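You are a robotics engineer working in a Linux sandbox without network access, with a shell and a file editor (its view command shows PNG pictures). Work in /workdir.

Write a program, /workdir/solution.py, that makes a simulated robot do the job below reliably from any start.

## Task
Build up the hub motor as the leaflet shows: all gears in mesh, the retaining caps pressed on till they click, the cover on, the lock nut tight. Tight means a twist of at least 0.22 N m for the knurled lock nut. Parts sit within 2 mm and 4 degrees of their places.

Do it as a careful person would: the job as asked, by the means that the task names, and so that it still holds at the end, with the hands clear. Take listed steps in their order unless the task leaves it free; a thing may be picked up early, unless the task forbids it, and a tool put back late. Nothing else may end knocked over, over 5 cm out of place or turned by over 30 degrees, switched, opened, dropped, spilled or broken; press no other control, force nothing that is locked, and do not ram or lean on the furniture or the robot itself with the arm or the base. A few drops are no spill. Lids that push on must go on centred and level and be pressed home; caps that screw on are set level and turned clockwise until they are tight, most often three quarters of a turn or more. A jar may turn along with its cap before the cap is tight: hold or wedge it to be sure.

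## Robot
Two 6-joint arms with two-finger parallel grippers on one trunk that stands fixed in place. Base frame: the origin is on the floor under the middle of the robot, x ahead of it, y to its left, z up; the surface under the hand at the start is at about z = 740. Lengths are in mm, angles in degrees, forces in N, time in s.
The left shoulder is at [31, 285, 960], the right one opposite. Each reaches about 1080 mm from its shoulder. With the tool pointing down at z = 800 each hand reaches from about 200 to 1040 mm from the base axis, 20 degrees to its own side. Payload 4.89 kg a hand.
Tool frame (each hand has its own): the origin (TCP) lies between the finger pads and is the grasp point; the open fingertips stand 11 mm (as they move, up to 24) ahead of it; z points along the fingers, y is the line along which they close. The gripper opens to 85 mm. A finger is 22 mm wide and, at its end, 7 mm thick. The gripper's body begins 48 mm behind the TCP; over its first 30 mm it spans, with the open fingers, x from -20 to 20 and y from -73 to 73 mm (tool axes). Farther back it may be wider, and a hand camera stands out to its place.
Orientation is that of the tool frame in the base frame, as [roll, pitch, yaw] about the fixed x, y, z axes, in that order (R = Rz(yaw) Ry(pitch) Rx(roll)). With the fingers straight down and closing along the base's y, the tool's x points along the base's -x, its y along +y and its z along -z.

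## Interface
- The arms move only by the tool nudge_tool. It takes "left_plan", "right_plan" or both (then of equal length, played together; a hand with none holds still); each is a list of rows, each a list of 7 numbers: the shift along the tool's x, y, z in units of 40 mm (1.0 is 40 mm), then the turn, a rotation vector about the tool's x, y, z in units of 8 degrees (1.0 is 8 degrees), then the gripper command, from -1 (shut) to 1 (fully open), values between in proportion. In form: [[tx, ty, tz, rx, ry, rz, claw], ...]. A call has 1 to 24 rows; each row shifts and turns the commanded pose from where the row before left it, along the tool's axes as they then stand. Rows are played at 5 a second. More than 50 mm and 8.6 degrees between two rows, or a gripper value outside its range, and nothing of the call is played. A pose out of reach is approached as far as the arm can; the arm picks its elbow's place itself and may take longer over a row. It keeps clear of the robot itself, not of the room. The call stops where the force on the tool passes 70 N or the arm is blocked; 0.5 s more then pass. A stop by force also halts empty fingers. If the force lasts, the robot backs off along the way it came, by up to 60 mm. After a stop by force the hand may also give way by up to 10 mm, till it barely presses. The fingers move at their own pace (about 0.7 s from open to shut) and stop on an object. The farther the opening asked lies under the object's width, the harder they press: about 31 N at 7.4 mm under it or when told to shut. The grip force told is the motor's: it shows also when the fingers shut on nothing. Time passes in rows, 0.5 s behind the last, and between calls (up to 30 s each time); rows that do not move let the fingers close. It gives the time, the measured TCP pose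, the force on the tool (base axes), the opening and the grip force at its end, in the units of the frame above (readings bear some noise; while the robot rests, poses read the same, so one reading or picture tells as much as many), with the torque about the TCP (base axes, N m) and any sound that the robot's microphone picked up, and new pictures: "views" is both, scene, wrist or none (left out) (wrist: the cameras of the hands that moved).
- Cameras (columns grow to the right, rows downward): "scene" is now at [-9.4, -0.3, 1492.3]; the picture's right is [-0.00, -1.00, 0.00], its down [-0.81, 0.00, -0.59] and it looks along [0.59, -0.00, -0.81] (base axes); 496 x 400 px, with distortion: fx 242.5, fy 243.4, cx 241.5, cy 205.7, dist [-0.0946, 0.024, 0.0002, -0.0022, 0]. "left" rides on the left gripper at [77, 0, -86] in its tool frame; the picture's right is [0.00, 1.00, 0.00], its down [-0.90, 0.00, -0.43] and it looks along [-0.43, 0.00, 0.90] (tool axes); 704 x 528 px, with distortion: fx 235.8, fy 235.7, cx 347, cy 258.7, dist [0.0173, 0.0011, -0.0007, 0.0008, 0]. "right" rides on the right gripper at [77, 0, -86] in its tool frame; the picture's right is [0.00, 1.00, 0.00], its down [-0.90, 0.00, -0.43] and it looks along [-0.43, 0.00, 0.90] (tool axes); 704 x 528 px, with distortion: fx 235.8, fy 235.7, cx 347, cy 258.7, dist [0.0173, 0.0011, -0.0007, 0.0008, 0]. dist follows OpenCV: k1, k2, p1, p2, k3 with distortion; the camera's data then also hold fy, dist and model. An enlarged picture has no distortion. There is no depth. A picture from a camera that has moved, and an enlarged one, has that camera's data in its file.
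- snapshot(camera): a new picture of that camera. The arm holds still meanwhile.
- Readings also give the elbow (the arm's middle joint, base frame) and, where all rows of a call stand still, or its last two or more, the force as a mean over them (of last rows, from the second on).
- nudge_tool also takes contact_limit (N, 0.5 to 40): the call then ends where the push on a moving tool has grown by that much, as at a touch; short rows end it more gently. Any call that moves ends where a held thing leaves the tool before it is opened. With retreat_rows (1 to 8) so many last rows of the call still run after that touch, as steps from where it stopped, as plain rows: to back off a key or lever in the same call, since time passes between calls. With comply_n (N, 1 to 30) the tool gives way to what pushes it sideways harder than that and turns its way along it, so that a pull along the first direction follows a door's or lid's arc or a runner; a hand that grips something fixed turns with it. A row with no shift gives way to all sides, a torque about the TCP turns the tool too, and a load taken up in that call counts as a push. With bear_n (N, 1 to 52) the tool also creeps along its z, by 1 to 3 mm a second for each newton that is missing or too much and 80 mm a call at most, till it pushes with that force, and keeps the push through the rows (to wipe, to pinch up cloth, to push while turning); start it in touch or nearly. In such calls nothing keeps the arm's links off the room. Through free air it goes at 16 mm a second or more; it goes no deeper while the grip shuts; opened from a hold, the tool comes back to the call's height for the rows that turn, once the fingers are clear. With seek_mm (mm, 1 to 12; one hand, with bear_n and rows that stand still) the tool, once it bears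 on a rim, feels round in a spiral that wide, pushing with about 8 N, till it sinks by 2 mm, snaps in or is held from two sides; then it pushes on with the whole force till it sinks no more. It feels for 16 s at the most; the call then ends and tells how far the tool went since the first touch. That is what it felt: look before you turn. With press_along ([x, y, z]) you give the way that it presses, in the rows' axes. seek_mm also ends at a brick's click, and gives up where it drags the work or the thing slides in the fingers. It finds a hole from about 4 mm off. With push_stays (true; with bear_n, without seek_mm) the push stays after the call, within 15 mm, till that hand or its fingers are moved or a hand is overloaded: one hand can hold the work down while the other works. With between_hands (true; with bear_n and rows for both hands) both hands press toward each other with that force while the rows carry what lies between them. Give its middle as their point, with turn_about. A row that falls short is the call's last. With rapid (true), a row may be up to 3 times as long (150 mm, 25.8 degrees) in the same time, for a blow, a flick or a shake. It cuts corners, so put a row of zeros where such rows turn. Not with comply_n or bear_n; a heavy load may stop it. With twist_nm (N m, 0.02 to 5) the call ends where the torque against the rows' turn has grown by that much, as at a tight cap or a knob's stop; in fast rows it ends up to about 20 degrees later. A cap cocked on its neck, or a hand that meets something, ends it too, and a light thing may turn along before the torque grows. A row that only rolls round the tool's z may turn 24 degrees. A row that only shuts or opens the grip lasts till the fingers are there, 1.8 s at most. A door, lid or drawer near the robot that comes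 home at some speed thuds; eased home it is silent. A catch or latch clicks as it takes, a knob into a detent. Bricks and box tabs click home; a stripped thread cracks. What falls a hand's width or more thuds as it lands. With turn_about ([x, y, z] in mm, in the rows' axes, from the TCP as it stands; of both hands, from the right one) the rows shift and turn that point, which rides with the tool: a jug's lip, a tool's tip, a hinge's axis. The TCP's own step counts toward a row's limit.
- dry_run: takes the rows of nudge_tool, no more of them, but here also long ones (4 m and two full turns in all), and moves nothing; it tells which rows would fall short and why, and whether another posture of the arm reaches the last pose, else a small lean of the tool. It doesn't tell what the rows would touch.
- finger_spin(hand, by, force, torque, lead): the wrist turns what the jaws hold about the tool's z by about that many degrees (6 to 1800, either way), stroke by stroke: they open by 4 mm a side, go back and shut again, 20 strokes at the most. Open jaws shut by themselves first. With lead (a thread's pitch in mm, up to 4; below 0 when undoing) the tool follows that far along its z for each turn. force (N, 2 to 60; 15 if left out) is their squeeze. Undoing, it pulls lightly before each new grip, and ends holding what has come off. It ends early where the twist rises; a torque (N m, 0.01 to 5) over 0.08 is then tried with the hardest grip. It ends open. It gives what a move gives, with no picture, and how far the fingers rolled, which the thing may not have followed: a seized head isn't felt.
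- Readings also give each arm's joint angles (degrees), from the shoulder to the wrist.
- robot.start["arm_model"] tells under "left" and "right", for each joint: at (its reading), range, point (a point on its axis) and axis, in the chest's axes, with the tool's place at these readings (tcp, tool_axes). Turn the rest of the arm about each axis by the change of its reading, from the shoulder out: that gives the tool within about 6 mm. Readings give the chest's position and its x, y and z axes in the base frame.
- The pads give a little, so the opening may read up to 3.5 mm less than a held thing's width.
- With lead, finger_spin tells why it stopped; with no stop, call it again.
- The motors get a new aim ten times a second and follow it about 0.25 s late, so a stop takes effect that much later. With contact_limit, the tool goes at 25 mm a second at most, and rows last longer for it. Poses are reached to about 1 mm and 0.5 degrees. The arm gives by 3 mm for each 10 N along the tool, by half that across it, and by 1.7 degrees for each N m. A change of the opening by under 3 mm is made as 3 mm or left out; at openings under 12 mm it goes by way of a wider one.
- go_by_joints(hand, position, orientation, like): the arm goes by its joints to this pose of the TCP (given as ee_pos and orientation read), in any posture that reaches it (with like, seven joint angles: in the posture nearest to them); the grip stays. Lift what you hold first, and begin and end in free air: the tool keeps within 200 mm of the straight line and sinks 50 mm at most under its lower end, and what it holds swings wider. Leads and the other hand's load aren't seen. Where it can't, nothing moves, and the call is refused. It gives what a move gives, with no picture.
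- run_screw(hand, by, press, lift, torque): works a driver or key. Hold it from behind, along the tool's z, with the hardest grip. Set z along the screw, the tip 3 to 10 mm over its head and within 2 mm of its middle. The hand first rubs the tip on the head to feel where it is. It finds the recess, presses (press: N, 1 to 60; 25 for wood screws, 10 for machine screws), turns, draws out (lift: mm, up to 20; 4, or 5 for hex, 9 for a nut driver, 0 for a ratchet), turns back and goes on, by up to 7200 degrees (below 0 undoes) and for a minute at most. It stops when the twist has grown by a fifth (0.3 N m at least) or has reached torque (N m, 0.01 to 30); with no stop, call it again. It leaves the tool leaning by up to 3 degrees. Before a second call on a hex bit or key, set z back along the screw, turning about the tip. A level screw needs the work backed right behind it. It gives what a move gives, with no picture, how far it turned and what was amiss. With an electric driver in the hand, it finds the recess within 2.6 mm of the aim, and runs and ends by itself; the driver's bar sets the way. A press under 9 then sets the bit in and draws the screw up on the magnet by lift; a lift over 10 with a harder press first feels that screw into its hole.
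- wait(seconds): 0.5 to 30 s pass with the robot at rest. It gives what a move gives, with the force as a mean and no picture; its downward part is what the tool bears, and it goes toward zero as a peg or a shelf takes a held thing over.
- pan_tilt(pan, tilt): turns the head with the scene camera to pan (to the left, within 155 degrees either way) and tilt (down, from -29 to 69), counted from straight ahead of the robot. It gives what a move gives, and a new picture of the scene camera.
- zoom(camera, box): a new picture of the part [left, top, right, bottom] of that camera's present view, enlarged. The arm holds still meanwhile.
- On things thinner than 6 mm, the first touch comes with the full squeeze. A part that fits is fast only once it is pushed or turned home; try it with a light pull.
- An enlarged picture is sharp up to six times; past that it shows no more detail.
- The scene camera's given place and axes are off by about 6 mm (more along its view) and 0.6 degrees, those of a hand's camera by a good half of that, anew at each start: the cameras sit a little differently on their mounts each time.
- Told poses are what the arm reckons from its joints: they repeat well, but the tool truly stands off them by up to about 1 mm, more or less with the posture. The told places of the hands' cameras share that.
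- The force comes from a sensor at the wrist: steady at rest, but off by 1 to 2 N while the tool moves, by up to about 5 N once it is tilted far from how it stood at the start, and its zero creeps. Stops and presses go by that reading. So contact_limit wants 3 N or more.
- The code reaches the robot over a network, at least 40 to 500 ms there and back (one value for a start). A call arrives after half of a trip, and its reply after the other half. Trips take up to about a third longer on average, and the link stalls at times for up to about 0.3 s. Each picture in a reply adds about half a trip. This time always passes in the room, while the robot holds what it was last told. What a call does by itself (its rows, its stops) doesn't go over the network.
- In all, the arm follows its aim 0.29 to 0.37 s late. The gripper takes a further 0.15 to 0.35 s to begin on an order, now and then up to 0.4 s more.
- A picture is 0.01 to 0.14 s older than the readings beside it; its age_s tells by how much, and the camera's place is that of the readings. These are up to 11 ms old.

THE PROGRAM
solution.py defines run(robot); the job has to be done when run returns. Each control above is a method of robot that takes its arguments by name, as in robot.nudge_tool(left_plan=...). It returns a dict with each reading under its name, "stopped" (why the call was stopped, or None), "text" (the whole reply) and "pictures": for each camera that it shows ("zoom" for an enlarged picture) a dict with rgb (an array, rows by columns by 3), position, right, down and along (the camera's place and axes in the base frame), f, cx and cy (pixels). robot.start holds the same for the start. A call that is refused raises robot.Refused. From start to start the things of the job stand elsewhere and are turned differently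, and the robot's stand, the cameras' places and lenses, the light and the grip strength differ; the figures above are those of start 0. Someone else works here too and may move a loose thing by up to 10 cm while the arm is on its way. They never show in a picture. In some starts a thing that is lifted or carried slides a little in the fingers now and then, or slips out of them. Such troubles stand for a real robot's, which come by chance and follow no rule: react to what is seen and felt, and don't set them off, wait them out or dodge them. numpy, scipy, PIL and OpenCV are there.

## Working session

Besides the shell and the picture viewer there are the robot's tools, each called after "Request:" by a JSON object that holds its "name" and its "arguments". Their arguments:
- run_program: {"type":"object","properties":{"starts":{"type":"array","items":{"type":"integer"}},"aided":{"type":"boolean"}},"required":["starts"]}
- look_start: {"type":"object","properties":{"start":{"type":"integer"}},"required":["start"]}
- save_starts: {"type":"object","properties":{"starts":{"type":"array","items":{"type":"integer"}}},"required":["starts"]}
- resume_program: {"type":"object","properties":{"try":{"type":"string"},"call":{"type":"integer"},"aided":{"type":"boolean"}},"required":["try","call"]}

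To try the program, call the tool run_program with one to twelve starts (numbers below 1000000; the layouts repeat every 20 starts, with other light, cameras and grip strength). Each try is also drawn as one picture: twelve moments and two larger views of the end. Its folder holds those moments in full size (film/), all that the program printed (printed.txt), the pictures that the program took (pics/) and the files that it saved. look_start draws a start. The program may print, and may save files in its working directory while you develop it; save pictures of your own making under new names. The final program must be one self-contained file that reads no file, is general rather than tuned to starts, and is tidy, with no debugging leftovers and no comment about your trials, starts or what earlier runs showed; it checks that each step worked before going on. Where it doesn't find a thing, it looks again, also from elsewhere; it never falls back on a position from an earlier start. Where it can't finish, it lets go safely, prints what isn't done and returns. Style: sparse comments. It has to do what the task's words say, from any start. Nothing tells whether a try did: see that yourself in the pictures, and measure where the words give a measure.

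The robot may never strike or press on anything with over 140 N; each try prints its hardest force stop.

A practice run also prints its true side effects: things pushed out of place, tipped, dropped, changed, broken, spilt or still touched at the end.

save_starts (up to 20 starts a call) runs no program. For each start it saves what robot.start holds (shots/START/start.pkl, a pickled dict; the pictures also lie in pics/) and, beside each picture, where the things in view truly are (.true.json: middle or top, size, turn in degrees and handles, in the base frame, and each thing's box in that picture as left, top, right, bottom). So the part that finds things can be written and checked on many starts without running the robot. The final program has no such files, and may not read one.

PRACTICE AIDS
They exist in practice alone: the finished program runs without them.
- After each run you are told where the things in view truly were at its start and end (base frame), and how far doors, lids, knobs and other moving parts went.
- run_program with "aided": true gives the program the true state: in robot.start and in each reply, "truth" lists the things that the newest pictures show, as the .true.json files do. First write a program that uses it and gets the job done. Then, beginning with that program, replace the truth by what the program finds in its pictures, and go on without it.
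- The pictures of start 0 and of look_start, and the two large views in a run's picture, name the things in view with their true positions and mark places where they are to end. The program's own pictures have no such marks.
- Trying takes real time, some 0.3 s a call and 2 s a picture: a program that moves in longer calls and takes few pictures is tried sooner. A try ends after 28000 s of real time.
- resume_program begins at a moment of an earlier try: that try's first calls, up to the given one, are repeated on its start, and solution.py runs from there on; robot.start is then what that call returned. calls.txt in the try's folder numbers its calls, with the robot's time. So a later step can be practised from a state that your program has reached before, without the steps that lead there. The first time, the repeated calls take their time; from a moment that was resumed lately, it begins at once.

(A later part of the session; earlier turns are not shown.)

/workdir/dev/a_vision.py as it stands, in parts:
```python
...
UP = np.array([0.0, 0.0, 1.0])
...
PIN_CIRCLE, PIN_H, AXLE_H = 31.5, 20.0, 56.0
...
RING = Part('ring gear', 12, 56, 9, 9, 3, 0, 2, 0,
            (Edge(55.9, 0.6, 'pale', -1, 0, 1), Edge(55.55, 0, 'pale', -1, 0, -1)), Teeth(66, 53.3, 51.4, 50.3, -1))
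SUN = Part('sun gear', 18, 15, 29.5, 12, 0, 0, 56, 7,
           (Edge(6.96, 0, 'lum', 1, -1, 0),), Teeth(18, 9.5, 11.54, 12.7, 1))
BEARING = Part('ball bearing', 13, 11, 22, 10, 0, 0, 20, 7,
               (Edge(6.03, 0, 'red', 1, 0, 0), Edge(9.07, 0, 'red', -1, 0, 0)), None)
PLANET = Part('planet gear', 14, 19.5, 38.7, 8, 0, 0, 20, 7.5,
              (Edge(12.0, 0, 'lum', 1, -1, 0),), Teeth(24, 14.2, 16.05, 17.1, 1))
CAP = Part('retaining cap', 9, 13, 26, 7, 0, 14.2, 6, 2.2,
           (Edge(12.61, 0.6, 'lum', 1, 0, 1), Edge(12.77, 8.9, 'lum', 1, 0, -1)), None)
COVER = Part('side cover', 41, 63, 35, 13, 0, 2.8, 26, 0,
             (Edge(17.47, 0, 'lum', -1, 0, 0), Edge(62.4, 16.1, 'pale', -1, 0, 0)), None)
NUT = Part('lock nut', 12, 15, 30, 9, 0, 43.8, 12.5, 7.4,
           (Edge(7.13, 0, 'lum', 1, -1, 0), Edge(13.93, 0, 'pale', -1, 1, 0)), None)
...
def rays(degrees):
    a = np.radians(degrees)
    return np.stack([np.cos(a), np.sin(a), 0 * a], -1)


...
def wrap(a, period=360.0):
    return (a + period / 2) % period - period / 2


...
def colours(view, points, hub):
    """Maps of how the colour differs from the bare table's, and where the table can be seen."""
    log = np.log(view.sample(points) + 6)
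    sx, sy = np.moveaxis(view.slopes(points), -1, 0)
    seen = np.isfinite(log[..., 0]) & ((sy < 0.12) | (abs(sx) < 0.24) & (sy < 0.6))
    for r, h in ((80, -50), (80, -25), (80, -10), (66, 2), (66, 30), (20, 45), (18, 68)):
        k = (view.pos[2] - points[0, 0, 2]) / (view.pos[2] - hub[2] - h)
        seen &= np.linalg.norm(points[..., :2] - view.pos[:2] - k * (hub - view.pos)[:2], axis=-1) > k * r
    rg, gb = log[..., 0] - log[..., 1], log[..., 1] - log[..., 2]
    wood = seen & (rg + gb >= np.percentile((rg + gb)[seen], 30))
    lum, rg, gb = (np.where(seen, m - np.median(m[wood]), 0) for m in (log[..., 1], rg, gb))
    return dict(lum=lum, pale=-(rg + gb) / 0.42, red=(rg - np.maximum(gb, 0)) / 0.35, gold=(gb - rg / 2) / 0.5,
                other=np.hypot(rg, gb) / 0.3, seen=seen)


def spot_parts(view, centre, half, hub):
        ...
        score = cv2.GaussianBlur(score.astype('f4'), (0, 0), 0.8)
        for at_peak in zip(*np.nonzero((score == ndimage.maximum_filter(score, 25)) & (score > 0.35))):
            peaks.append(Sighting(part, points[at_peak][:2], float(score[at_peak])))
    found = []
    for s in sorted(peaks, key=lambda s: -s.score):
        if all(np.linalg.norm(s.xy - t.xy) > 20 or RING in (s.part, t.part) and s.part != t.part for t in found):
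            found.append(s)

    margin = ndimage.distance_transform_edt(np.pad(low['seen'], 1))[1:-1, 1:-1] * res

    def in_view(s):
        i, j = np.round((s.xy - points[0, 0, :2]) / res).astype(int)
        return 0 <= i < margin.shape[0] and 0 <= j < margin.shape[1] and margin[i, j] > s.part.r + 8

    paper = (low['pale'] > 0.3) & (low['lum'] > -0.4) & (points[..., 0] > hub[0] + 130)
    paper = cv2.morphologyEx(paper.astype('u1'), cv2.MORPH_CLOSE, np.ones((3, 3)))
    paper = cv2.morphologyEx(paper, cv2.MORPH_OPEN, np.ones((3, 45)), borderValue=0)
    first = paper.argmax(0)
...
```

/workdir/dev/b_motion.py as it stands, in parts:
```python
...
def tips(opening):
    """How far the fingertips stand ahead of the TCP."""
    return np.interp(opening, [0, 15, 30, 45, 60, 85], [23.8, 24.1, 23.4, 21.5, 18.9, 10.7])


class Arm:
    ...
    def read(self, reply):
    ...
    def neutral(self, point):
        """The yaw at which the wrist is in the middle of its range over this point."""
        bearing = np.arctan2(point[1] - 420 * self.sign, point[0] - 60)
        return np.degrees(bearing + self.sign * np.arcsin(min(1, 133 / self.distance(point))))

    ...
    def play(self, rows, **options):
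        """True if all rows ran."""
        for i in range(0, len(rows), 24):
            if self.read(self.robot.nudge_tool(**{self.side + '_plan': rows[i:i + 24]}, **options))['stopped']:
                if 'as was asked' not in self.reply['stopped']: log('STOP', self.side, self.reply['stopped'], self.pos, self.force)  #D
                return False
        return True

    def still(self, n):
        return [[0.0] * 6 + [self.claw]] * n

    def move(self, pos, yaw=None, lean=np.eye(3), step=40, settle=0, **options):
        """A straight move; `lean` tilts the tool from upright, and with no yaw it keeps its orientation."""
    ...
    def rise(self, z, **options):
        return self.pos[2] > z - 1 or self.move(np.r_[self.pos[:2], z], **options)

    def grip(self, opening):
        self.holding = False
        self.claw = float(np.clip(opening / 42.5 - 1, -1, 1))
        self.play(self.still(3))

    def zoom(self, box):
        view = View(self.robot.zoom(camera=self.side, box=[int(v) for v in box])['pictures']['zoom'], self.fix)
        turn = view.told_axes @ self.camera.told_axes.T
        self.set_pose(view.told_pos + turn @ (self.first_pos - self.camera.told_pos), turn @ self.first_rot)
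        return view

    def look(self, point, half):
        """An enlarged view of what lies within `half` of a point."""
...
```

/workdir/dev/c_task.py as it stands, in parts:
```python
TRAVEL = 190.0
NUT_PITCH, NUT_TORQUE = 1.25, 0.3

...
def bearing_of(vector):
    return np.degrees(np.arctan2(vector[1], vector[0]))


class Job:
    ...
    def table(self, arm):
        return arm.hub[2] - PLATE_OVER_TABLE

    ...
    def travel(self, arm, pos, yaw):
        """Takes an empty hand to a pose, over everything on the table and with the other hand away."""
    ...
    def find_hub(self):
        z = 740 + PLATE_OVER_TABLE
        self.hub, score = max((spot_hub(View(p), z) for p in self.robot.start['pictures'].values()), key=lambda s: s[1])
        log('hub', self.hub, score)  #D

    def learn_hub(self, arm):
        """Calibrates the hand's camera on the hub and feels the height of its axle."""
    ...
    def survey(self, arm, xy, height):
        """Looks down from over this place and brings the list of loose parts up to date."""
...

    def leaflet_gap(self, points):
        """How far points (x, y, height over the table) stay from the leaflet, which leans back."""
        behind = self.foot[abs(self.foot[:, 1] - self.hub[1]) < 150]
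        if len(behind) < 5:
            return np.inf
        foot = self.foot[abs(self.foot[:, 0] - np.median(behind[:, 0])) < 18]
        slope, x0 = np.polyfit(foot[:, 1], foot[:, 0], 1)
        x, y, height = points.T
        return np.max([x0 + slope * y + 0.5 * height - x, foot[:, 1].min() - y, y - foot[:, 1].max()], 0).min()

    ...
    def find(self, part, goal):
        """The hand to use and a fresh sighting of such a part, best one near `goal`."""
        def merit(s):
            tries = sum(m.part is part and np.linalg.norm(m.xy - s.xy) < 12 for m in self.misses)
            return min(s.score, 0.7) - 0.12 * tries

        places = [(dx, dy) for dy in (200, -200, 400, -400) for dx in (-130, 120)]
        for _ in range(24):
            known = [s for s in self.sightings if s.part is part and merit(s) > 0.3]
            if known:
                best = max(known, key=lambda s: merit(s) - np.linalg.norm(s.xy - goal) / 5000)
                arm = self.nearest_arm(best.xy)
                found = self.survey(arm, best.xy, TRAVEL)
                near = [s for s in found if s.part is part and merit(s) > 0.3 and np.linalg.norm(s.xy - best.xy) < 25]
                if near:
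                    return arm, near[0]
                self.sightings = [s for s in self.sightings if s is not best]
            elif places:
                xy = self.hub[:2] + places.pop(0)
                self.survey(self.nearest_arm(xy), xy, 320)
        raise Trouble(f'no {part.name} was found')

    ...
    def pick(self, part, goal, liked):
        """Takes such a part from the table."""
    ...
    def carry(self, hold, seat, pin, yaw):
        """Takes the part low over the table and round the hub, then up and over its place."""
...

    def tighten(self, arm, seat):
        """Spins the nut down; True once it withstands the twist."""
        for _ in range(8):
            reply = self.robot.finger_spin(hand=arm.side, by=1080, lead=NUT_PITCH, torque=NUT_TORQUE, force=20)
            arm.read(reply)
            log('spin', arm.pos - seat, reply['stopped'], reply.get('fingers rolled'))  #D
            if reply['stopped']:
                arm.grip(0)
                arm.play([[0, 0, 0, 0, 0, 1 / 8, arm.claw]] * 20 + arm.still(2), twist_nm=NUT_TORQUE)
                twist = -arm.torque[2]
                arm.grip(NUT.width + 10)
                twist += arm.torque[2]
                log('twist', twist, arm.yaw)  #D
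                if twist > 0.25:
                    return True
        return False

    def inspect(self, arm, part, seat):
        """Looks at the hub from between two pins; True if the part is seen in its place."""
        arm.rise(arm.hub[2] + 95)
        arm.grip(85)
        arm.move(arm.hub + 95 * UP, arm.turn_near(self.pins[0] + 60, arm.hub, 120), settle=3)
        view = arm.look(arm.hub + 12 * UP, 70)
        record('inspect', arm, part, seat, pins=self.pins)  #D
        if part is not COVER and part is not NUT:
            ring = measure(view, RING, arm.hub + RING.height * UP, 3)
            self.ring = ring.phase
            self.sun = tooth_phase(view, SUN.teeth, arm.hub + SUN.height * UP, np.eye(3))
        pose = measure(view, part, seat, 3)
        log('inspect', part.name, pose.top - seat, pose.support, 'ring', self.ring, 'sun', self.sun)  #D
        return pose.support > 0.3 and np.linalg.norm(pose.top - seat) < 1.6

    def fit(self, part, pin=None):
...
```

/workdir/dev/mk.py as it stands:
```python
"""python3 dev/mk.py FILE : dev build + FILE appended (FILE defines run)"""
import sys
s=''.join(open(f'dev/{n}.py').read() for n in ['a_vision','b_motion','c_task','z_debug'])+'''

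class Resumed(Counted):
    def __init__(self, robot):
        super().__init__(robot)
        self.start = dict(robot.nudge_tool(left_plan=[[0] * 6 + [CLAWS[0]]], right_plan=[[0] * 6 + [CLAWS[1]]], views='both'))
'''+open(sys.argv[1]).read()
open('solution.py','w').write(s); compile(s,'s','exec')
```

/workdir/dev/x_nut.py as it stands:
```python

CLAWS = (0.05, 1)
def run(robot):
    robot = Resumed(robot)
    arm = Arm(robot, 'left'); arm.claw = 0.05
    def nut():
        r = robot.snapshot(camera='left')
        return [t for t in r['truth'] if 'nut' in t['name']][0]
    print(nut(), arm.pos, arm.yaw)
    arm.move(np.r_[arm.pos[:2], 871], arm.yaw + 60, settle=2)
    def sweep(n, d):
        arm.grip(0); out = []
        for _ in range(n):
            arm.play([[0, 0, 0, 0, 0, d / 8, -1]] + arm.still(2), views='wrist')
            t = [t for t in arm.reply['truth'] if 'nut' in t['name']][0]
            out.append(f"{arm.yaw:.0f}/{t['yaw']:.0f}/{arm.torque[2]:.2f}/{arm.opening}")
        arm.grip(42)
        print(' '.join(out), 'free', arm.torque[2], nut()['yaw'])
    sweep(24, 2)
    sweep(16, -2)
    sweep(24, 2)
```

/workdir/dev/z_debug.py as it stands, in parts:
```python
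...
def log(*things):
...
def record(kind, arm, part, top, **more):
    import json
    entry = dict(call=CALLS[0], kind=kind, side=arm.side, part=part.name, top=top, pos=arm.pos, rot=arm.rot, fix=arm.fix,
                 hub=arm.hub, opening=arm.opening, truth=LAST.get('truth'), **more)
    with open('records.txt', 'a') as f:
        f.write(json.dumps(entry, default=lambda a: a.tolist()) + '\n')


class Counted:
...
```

Request:
{"name": "resume_program", "arguments": {"try": "012_start35", "call": 539, "aided": true}}

```text
start 35: the program ran to its end; ended at 1431 s after 76 calls; force stops 0; side effects: none; picture: runs/013_start35/film.png
truly, at the start (base frame, mm): ring gear middle [605.0, 427.0, 746.0], turned -175.0 degrees; sun gear middle [502.0, 306.0, 749.0], turned -13.0 degrees; ball bearing middle [655.0, -248.0, 746.0], turned -136.0 degrees; planet gear middle [809.0, -27.0, 747.0], turned -2.0 degrees; ball bearing middle [811.0, -115.0, 746.0], turned 20.0 degrees; planet gear middle [695.0, -105.0, 747.0], turned 32.0 degrees; ball bearing middle [854.0, -255.0, 746.0], turned -28.0 degrees; planet gear middle [607.0, -311.0, 747.0], turned -76.0 degrees; side cover middle [750.0, 274.0, 760.0], turned 83.0 degrees; retaining cap middle [757.0, -114.0, 744.0], turned 79.0 degrees; retaining cap middle [500.0, -182.0, 744.0], turned -34.0 degrees; retaining cap middle [777.0, 117.0, 744.0], turned 74.0 degrees; knurled lock nut middle [648.0, 163.0, 746.0], turned 51.0 degrees
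truly, at the end (base frame, mm): side cover middle [656.0, 50.0, 825.0], turned 82.0 degrees; knurled lock nut middle [656.0, 50.0, 852.0], turned 119.0 degrees; leaflet middle [969.0, 89.0, 873.0], turned -89.0 degrees; battery cell middle [641.0, -670.0, 781.0], turned -90.0 degrees; battery cell middle [691.0, -670.0, 781.0], turned -90.0 degrees; battery cell middle [641.0, -720.0, 781.0], turned -90.0 degrees
{'name': 'knurled lock nut', 'centre': [656.0, 50.0, 852.0], 'size': [30.0, 30.0, 12.0], 'yaw': 121.0, 'tilt': 0, 'foot_top_z': [846.0, 858.0]} [656.1  49.8 874.4] -33.99912731366406
25/121/0.13/29.5 23/121/0.24/29.5 21/120/0.26/29.5 19/120/0.26/29.5 17/120/0.25/30.0 15/120/0.22/30.0 13/120/0.20/30.0 11/120/0.21/30.0 9/120/0.18/30.0 7/120/0.14/30.0 5/120/0.10/29.5 3/120/0.16/29.5 1/120/0.24/29.5 -1/119/0.22/30.0 -3/119/0.22/30.0 -5/119/0.24/30.0 -7/119/0.17/30.0 -9/119/0.18/30.0 -12/119/0.10/30.0 -13/119/0.21/29.5 -15/119/0.19/29.5 -17/119/0.26/29.5 -19/119/0.19/29.5 -22/119/0.29/30.0 free 0.02 119.0
-20/119/-0.11/30.0 -18/119/-0.10/29.5 -16/119/-0.08/29.5 -14/119/-0.18/29.5 -12/119/-0.14/30.0 -10/119/-0.15/30.0 -8/119/-0.10/30.0 -6/119/-0.13/30.0 -4/119/-0.07/30.0 -2/120/-0.11/30.0 -0/120/-0.08/29.5 2/120/-0.16/29.5 4/120/-0.17/29.5 6/120/-0.20/29.5 8/120/-0.25/30.0 10/121/-0.20/30.0 free 0.02 121.0
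9/121/0.15/30.0 6/121/0.18/29.5 4/121/0.19/29.5 3/120/0.21/29.5 0/120/0.15/29.5 -1/120/0.17/30.0 -3/120/0.14/30.0 -5/120/0.22/30.0 -8/120/0.10/30.0 -9/120/0.18/30.0 -11/120/0.16/30.0 -13/120/0.24/29.5 -15/120/0.20/29.5 -17/120/0.19/29.5 -19/119/0.30/30.0 -21/119/0.17/30.0 -23/119/0.15/30.0 -26/119/0.06/30.0 -28/119/0.11/30.0 -30/119/0.05/30.0 -32/119/0.12/29.5 -34/119/0.16/29.5 -36/119/0.11/29.5 -37/119/0.23/29.5 free 0.02 119.0
```

```bash
cd /workdir && for s in 23 29 30 32 33 34 35; do echo -n "$s: "; grep -E "^(left|right)_grasp_force" runs/012_start$s/texts.txt | awk '$2>10{s[$1]+=$2;n[$1]++} END{for(k in s) printf "%s %.1f  ",k,s[k]/n[k]; print ""}'; done
sed -i 's/    sweep(24, 2)\n//' dev/x_nut.py; python3 - <<'E'
s=open('/workdir/dev/x_nut.py').read()
s=s[:s.index("    sweep(24, 2)")]+"    sweep(24, -2)\n    sweep(50, 2)\n"
s=s.replace("arm.yaw + 60","arm.yaw")
open('/workdir/dev/x_nut.py','w').write(s)
E
python3 dev/mk.py dev/x_nut.py
```

```text
23: right_grasp_force: 28.9  left_grasp_force: 27.8  
29: right_grasp_force: 25.9  left_grasp_force: 26.3  
30: right_grasp_force: 42.1  left_grasp_force: 40.8  
32: right_grasp_force: 34.5  left_grasp_force: 33.2  
33: right_grasp_force: 26.2  left_grasp_force: 24.6  
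34: right_grasp_force: 38.1  left_grasp_force: 36.6  
35: right_grasp_force: 22.1  left_grasp_force: 21.0  
```

Request:
{"name": "resume_program", "arguments": {"try": "012_start29", "call": 529, "aided": true}}

```text
start 29: the program ran to its end; ended at 1114 s after 83 calls; force stops 0; side effects: none; picture: runs/014_start29/film.png
truly, at the start (base frame, mm): ring gear middle [486.0, 271.0, 746.0], turned -142.0 degrees; sun gear middle [622.0, 228.0, 749.0], turned 35.0 degrees; ball bearing middle [376.0, -17.0, 746.0], turned 78.0 degrees; planet gear middle [684.0, -207.0, 747.0], turned -147.0 degrees; ball bearing middle [622.0, -208.0, 746.0], turned -139.0 degrees; planet gear middle [389.0, 79.0, 747.0], turned 135.0 degrees; ball bearing middle [442.0, 143.0, 746.0], turned 90.0 degrees; planet gear middle [705.0, 24.0, 747.0], turned 147.0 degrees; side cover middle [640.0, 454.0, 760.0], turned -26.0 degrees; retaining cap middle [716.0, 82.0, 744.0], turned -71.0 degrees; retaining cap middle [464.0, -304.0, 744.0], turned 98.0 degrees; retaining cap middle [710.0, -149.0, 744.0], turned -165.0 degrees; knurled lock nut middle [661.0, 287.0, 746.0], turned 179.0 degrees; leaflet middle [873.0, 4.0, 873.0], turned -89.0 degrees
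truly, at the end (base frame, mm): side cover middle [556.0, 50.0, 825.0], turned -26.0 degrees; knurled lock nut middle [556.0, 50.0, 852.0], turned 166.0 degrees; leaflet middle [873.0, 4.0, 873.0], turned -89.0 degrees; battery cell middle [541.0, -670.0, 781.0], turned -90.0 degrees; battery cell middle [591.0, -670.0, 781.0], turned -90.0 degrees; battery cell middle [541.0, -720.0, 781.0], turned -90.0 degrees; battery cell middle [591.0, -720.0, 781.0], turned -90.0 degrees; cell block middle [566.0, -720.0, 752.0], turned -90.0 degrees; battery cell middle [541.0, -770.0, 781.0], turned -90.0 degrees; battery cell middle [591.0, -770.0, 781.0], turned -90.0 degrees
{'name': 'knurled lock nut', 'centre': [556.0, 50.0, 852.0], 'size': [30.0, 30.0, 12.0], 'yaw': 168.0, 'tilt': 0, 'foot_top_z': [846.0, 858.0]} [556.1  49.9 874.3] -25.400523603294733
-24/168/-0.19/29.6 -22/168/-0.21/29.6 -20/168/-0.19/29.6 -18/169/-0.29/29.6 -16/171/-0.21/29.6 -14/172/-0.15/29.6 -12/174/-0.16/29.6 -10/176/-0.08/29.6 -8/178/-0.11/29.6 -6/-180/-0.06/29.6 -4/-178/-0.04/29.6 -2/-176/-0.02/29.6 0/-174/-0.02/29.6 2/-172/-0.02/29.6 4/-170/-0.03/29.6 6/-168/-0.04/29.6 8/-165/-0.03/29.6 11/-163/-0.03/29.6 12/-162/-0.02/29.6 14/-160/-0.02/29.6 16/-158/-0.04/29.6 18/-156/-0.03/29.6 20/-154/-0.02/29.6 22/-152/-0.04/29.6 free 0.0 -152.0
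21/-153/0.04/29.6 19/-155/0.04/29.6 17/-157/0.04/29.6 15/-159/0.02/29.6 12/-161/0.03/29.6 10/-163/0.03/29.6 8/-165/0.01/29.6 6/-167/0.03/29.6 4/-169/0.02/29.6 2/-171/0.03/29.6 0/-173/0.02/29.6 -1/-175/0.00/29.6 -3/-177/0.03/29.6 -5/-179/0.08/29.6 -7/179/0.04/29.6 -9/178/0.11/29.6 -11/176/0.17/29.6 -13/174/0.15/29.6 -15/174/0.17/29.6 -17/173/0.23/29.6 -19/172/0.22/29.6 -21/171/0.21/29.6 -23/170/0.20/30.0 -25/169/0.18/30.0 -27/169/0.15/30.0 -29/169/0.11/30.0 -31/169/0.15/30.0 -33/169/0.23/30.0 -35/169/0.16/29.6 -37/169/0.19/29.6 -39/168/0.17/29.6 -41/168/0.21/29.6 -43/168/0.30/30.0 -45/168/0.31/30.0 -47/168/0.13/30.0 -49/168/0.25/30.0 -51/168/0.07/30.0 -53/168/0.04/30.0 -55/168/0.11/29.6 -57/167/0.15/29.6 -59/167/0.24/29.6 -61/167/0.23/29.6 -63/167/0.24/30.0 -65/167/0.27/30.0 -67/167/0.20/30.0 -69/167/0.22/30.0 -72/167/0.18/30.0 -73/167/0.18/29.6 -75/167/0.17/29.6 -77/166/0.16/29.6 free -0.01 166.0
```

```bash
cd /workdir && python3 - <<'E'
s=open('dev/c_task.py').read()
a=s.index("    def tighten("); b=s.index("    def inspect(")
s=s[:a]+'''    def tighten(self, arm, seat):
        """Spins the nut down and twists it on in small steps; True once it withstands the twist."""
        height, best = NUT.release, 0
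        for _ in range(7):
            arm.grip(NUT.width + 12)
            arm.move(seat + (height + tips(NUT.width) - NUT.depth) * UP, arm.yaw, step=3, contact_limit=10)
            reply = arm.read(self.robot.finger_spin(hand=arm.side, by=900, lead=NUT_PITCH, torque=0.24, force=20))
            height = max(0, height - NUT_PITCH * reply.get('fingers rolled', 0) / 360)
            log('spin', arm.pos - seat, reply['stopped'], reply.get('fingers rolled'), height)  #D
            if reply['stopped'] or not height:
                arm.move(np.r_[seat[:2], seat[2] + height + tips(NUT.width) - NUT.depth - 1],
                         arm.neutral(seat) + 60, step=3, settle=2)
                best = max(best, arm.twist(NUT_TORQUE))
                log('twist', best, arm.yaw - arm.neutral(seat))  #D
                if best > NUT_TORQUE - 0.04:
                    return True
        return False

'''+s[b:]
s=s.replace("NUT_PITCH, NUT_TORQUE = 1.25, 0.3","NUT_PITCH, NUT_TORQUE = 1.25, 0.3")
s=s.replace('''                found = self.survey(arm, best.xy, TRAVEL)
''','''                found = self.survey(arm, self.lookout(best.xy), TRAVEL)
''')
s=s.replace('''    def leaflet_gap(self''','''    def lookout(self, xy):
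        """Where the hand goes to see this place with the hub out of the way."""
        away = xy - self.hub[:2]
        distance = np.linalg.norm(away)
        return xy + [60, 0] + 25 * away / distance if distance < 150 else xy

    def leaflet_gap(self''')
open('dev/c_task.py','w').write(s)

s=open('dev/b_motion.py').read()
s=s.replace('''    def zoom(self, box):''','''    def twist(self, torque):
        """Grips and turns clockwise till the twist at rest reaches `torque`; returns the most it got to."""
        free, twists = self.torque[2], []
        self.grip(0)
        while len(twists) < 45 and max(twists, default=0) < torque:
            self.play([[0, 0, 0, 0, 0, 2 / 8, self.claw]] + self.still(1))
            twists.append(self.torque[2] - free)
        log('twists', np.array(twists))  #D
        self.grip(self.opening + 12)
        return max(twists)

    def zoom(self, box):''')
open('dev/b_motion.py','w').write(s)

s=open('dev/a_vision.py').read()
s=s.replace('''    seen = np.isfinite(log[..., 0]) & ((sy < 0.12) | (abs(sx) < 0.24) & (sy < 0.6))
    for r, h in ((80, -50), (80, -25), (80, -10), (66, 2), (66, 30), (20, 45), (18, 68)):
        k = (view.pos[2] - points[0, 0, 2]) / (view.pos[2] - hub[2] - h)
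        seen &= np.linalg.norm(points[..., :2] - view.pos[:2] - k * (hub - view.pos)[:2], axis=-1) > k * r
''','''    seen = framed = np.isfinite(log[..., 0]) & ((sy < 0.12) | (abs(sx) < 0.24) & (sy < 0.6))
    for r, h in ((78, -50), (78, -25), (78, -10), (66, 2), (66, 30), (20, 45), (18, 68)):
        k = (view.pos[2] - points[0, 0, 2]) / (view.pos[2] - hub[2] - h)
        seen = seen & (np.linalg.norm(points[..., :2] - view.pos[:2] - k * (hub - view.pos)[:2], axis=-1) > k * r)
''')
s=s.replace("other=np.hypot(rg, gb) / 0.3, seen=seen)","other=np.hypot(rg, gb) / 0.3, seen=seen, framed=framed)")
s=s.replace('''    margin = ndimage.distance_transform_edt(np.pad(low['seen'], 1))[1:-1, 1:-1] * res
''','''    to_frame, to_hub = (ndimage.distance_transform_edt(np.pad(low[k], 1))[1:-1, 1:-1] * res for k in ('framed', 'seen'))
''')
s=s.replace('''        return 0 <= i < margin.shape[0] and 0 <= j < margin.shape[1] and margin[i, j] > s.part.r + 8
''','''        inside = 0 <= i < to_hub.shape[0] and 0 <= j < to_hub.shape[1]
        return inside and to_frame[i, j] > s.part.r + 8 and to_hub[i, j] > s.part.r - 3
''')
open('dev/a_vision.py','w').write(s)
E
cat > dev/x_drops.py <<'E'


def run(robot):
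    robot = Counted(robot)
    rng = np.random.default_rng(int(abs(robot.start['left_ee_pos'][0] * 10 + robot.start['right_ee_pos'][1] * 1000)))
    job = Job(robot)
    job.find_hub()
    for arm in job.arms:
        job.learn_hub(arm)
        for dx in (-130, 120):
            job.survey(arm, job.hub[:2] + [dx, 200 * arm.sign], 320)
    steps = [(RING, None), (SUN, None)] + [(p, a) for p in (BEARING, PLANET, CAP) for a in job.pins] + [(COVER, None), (NUT, None)]
    k = rng.choice([0, 1, 2, 3, 5, 6, 8, 8, 9, 11])
    for part, pin in steps[:k]:
        job.fit(part, pin)

    def everything():
        out = []
        for a in job.arms:
            out += robot.snapshot(camera=a.side)['truth']
        return out + robot.snapshot(camera='scene')['truth']

    for part, pin in steps[k:k + 5]:
        aside = 0 if pin is None else rays(pin)
        yaw = job.pins[0] + 30 * (part is RING) if pin is None else wrap(pin, 180)
        try:
            hold = job.pick(part, (job.hub + 130 * aside)[:2], yaw)
            arm = hold.arm
            seat = arm.hub + (part.seat + part.height) * UP + PIN_CIRCLE * aside
            r = rng.uniform(38, 95) + (rng.uniform(-15, 30) if part.r > 50 else 0)
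            way = pin + rng.uniform(-25, 25) if pin is not None else bearing_of(hold.top - arm.hub)
            job.carry(hold, arm.hub + r * rays(way), pin, yaw)
        except (Trouble, Lost) as e:
            print('skip', part.name, repr(e))
            continue
        at = hold.top
        before = [t for t in everything() if part.name in t['name'] and np.linalg.norm(t['centre'] - at) > 12 + part.height / 2]
        arm.holding = False
        arm.claw = 1.0
        arm.play(arm.still(8))
        arm.rise(job.hub[2] + 200)
        now = [t for t in everything() if part.name in t['name'] and all(np.linalg.norm(np.subtract(t['centre'], b['centre'])) > 4 for b in before)]
        if not now:
            print('gone', part.name)
            continue
        t = min(now, key=lambda t: np.linalg.norm(t['centre'] - at))
        c = np.array(t['centre'])
        print(part.name, 'r', round(r), '->', (c - job.hub).round(), 'r', np.linalg.norm((c - job.hub)[:2]).round(), t['tilt'])
        xy = job.hub[:2] if np.linalg.norm((c - job.hub)[:2]) < 70 else c[:2] + rng.uniform(-30, 30, 2)
        if arm.distance(xy) > 880 or arm.distance(xy) < 300:
            continue
        for turn in (-135, -45, 45, 135):
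            y = arm.neutral(xy) + turn
            job.travel(arm, np.r_[xy, job.table(arm) + 260] - 50 * rays(y), y)
            arm.look(np.r_[xy, job.table(arm) + 40], 90 + part.r)
            record('drop', arm, part, np.r_[xy, 0], true_one=t, at=at, fitted=[(p.name, a) for p, a in job.fitted], pins=job.pins)
E
python3 dev/mk.py dev/x_drops.py
```

```text
(no output)
```

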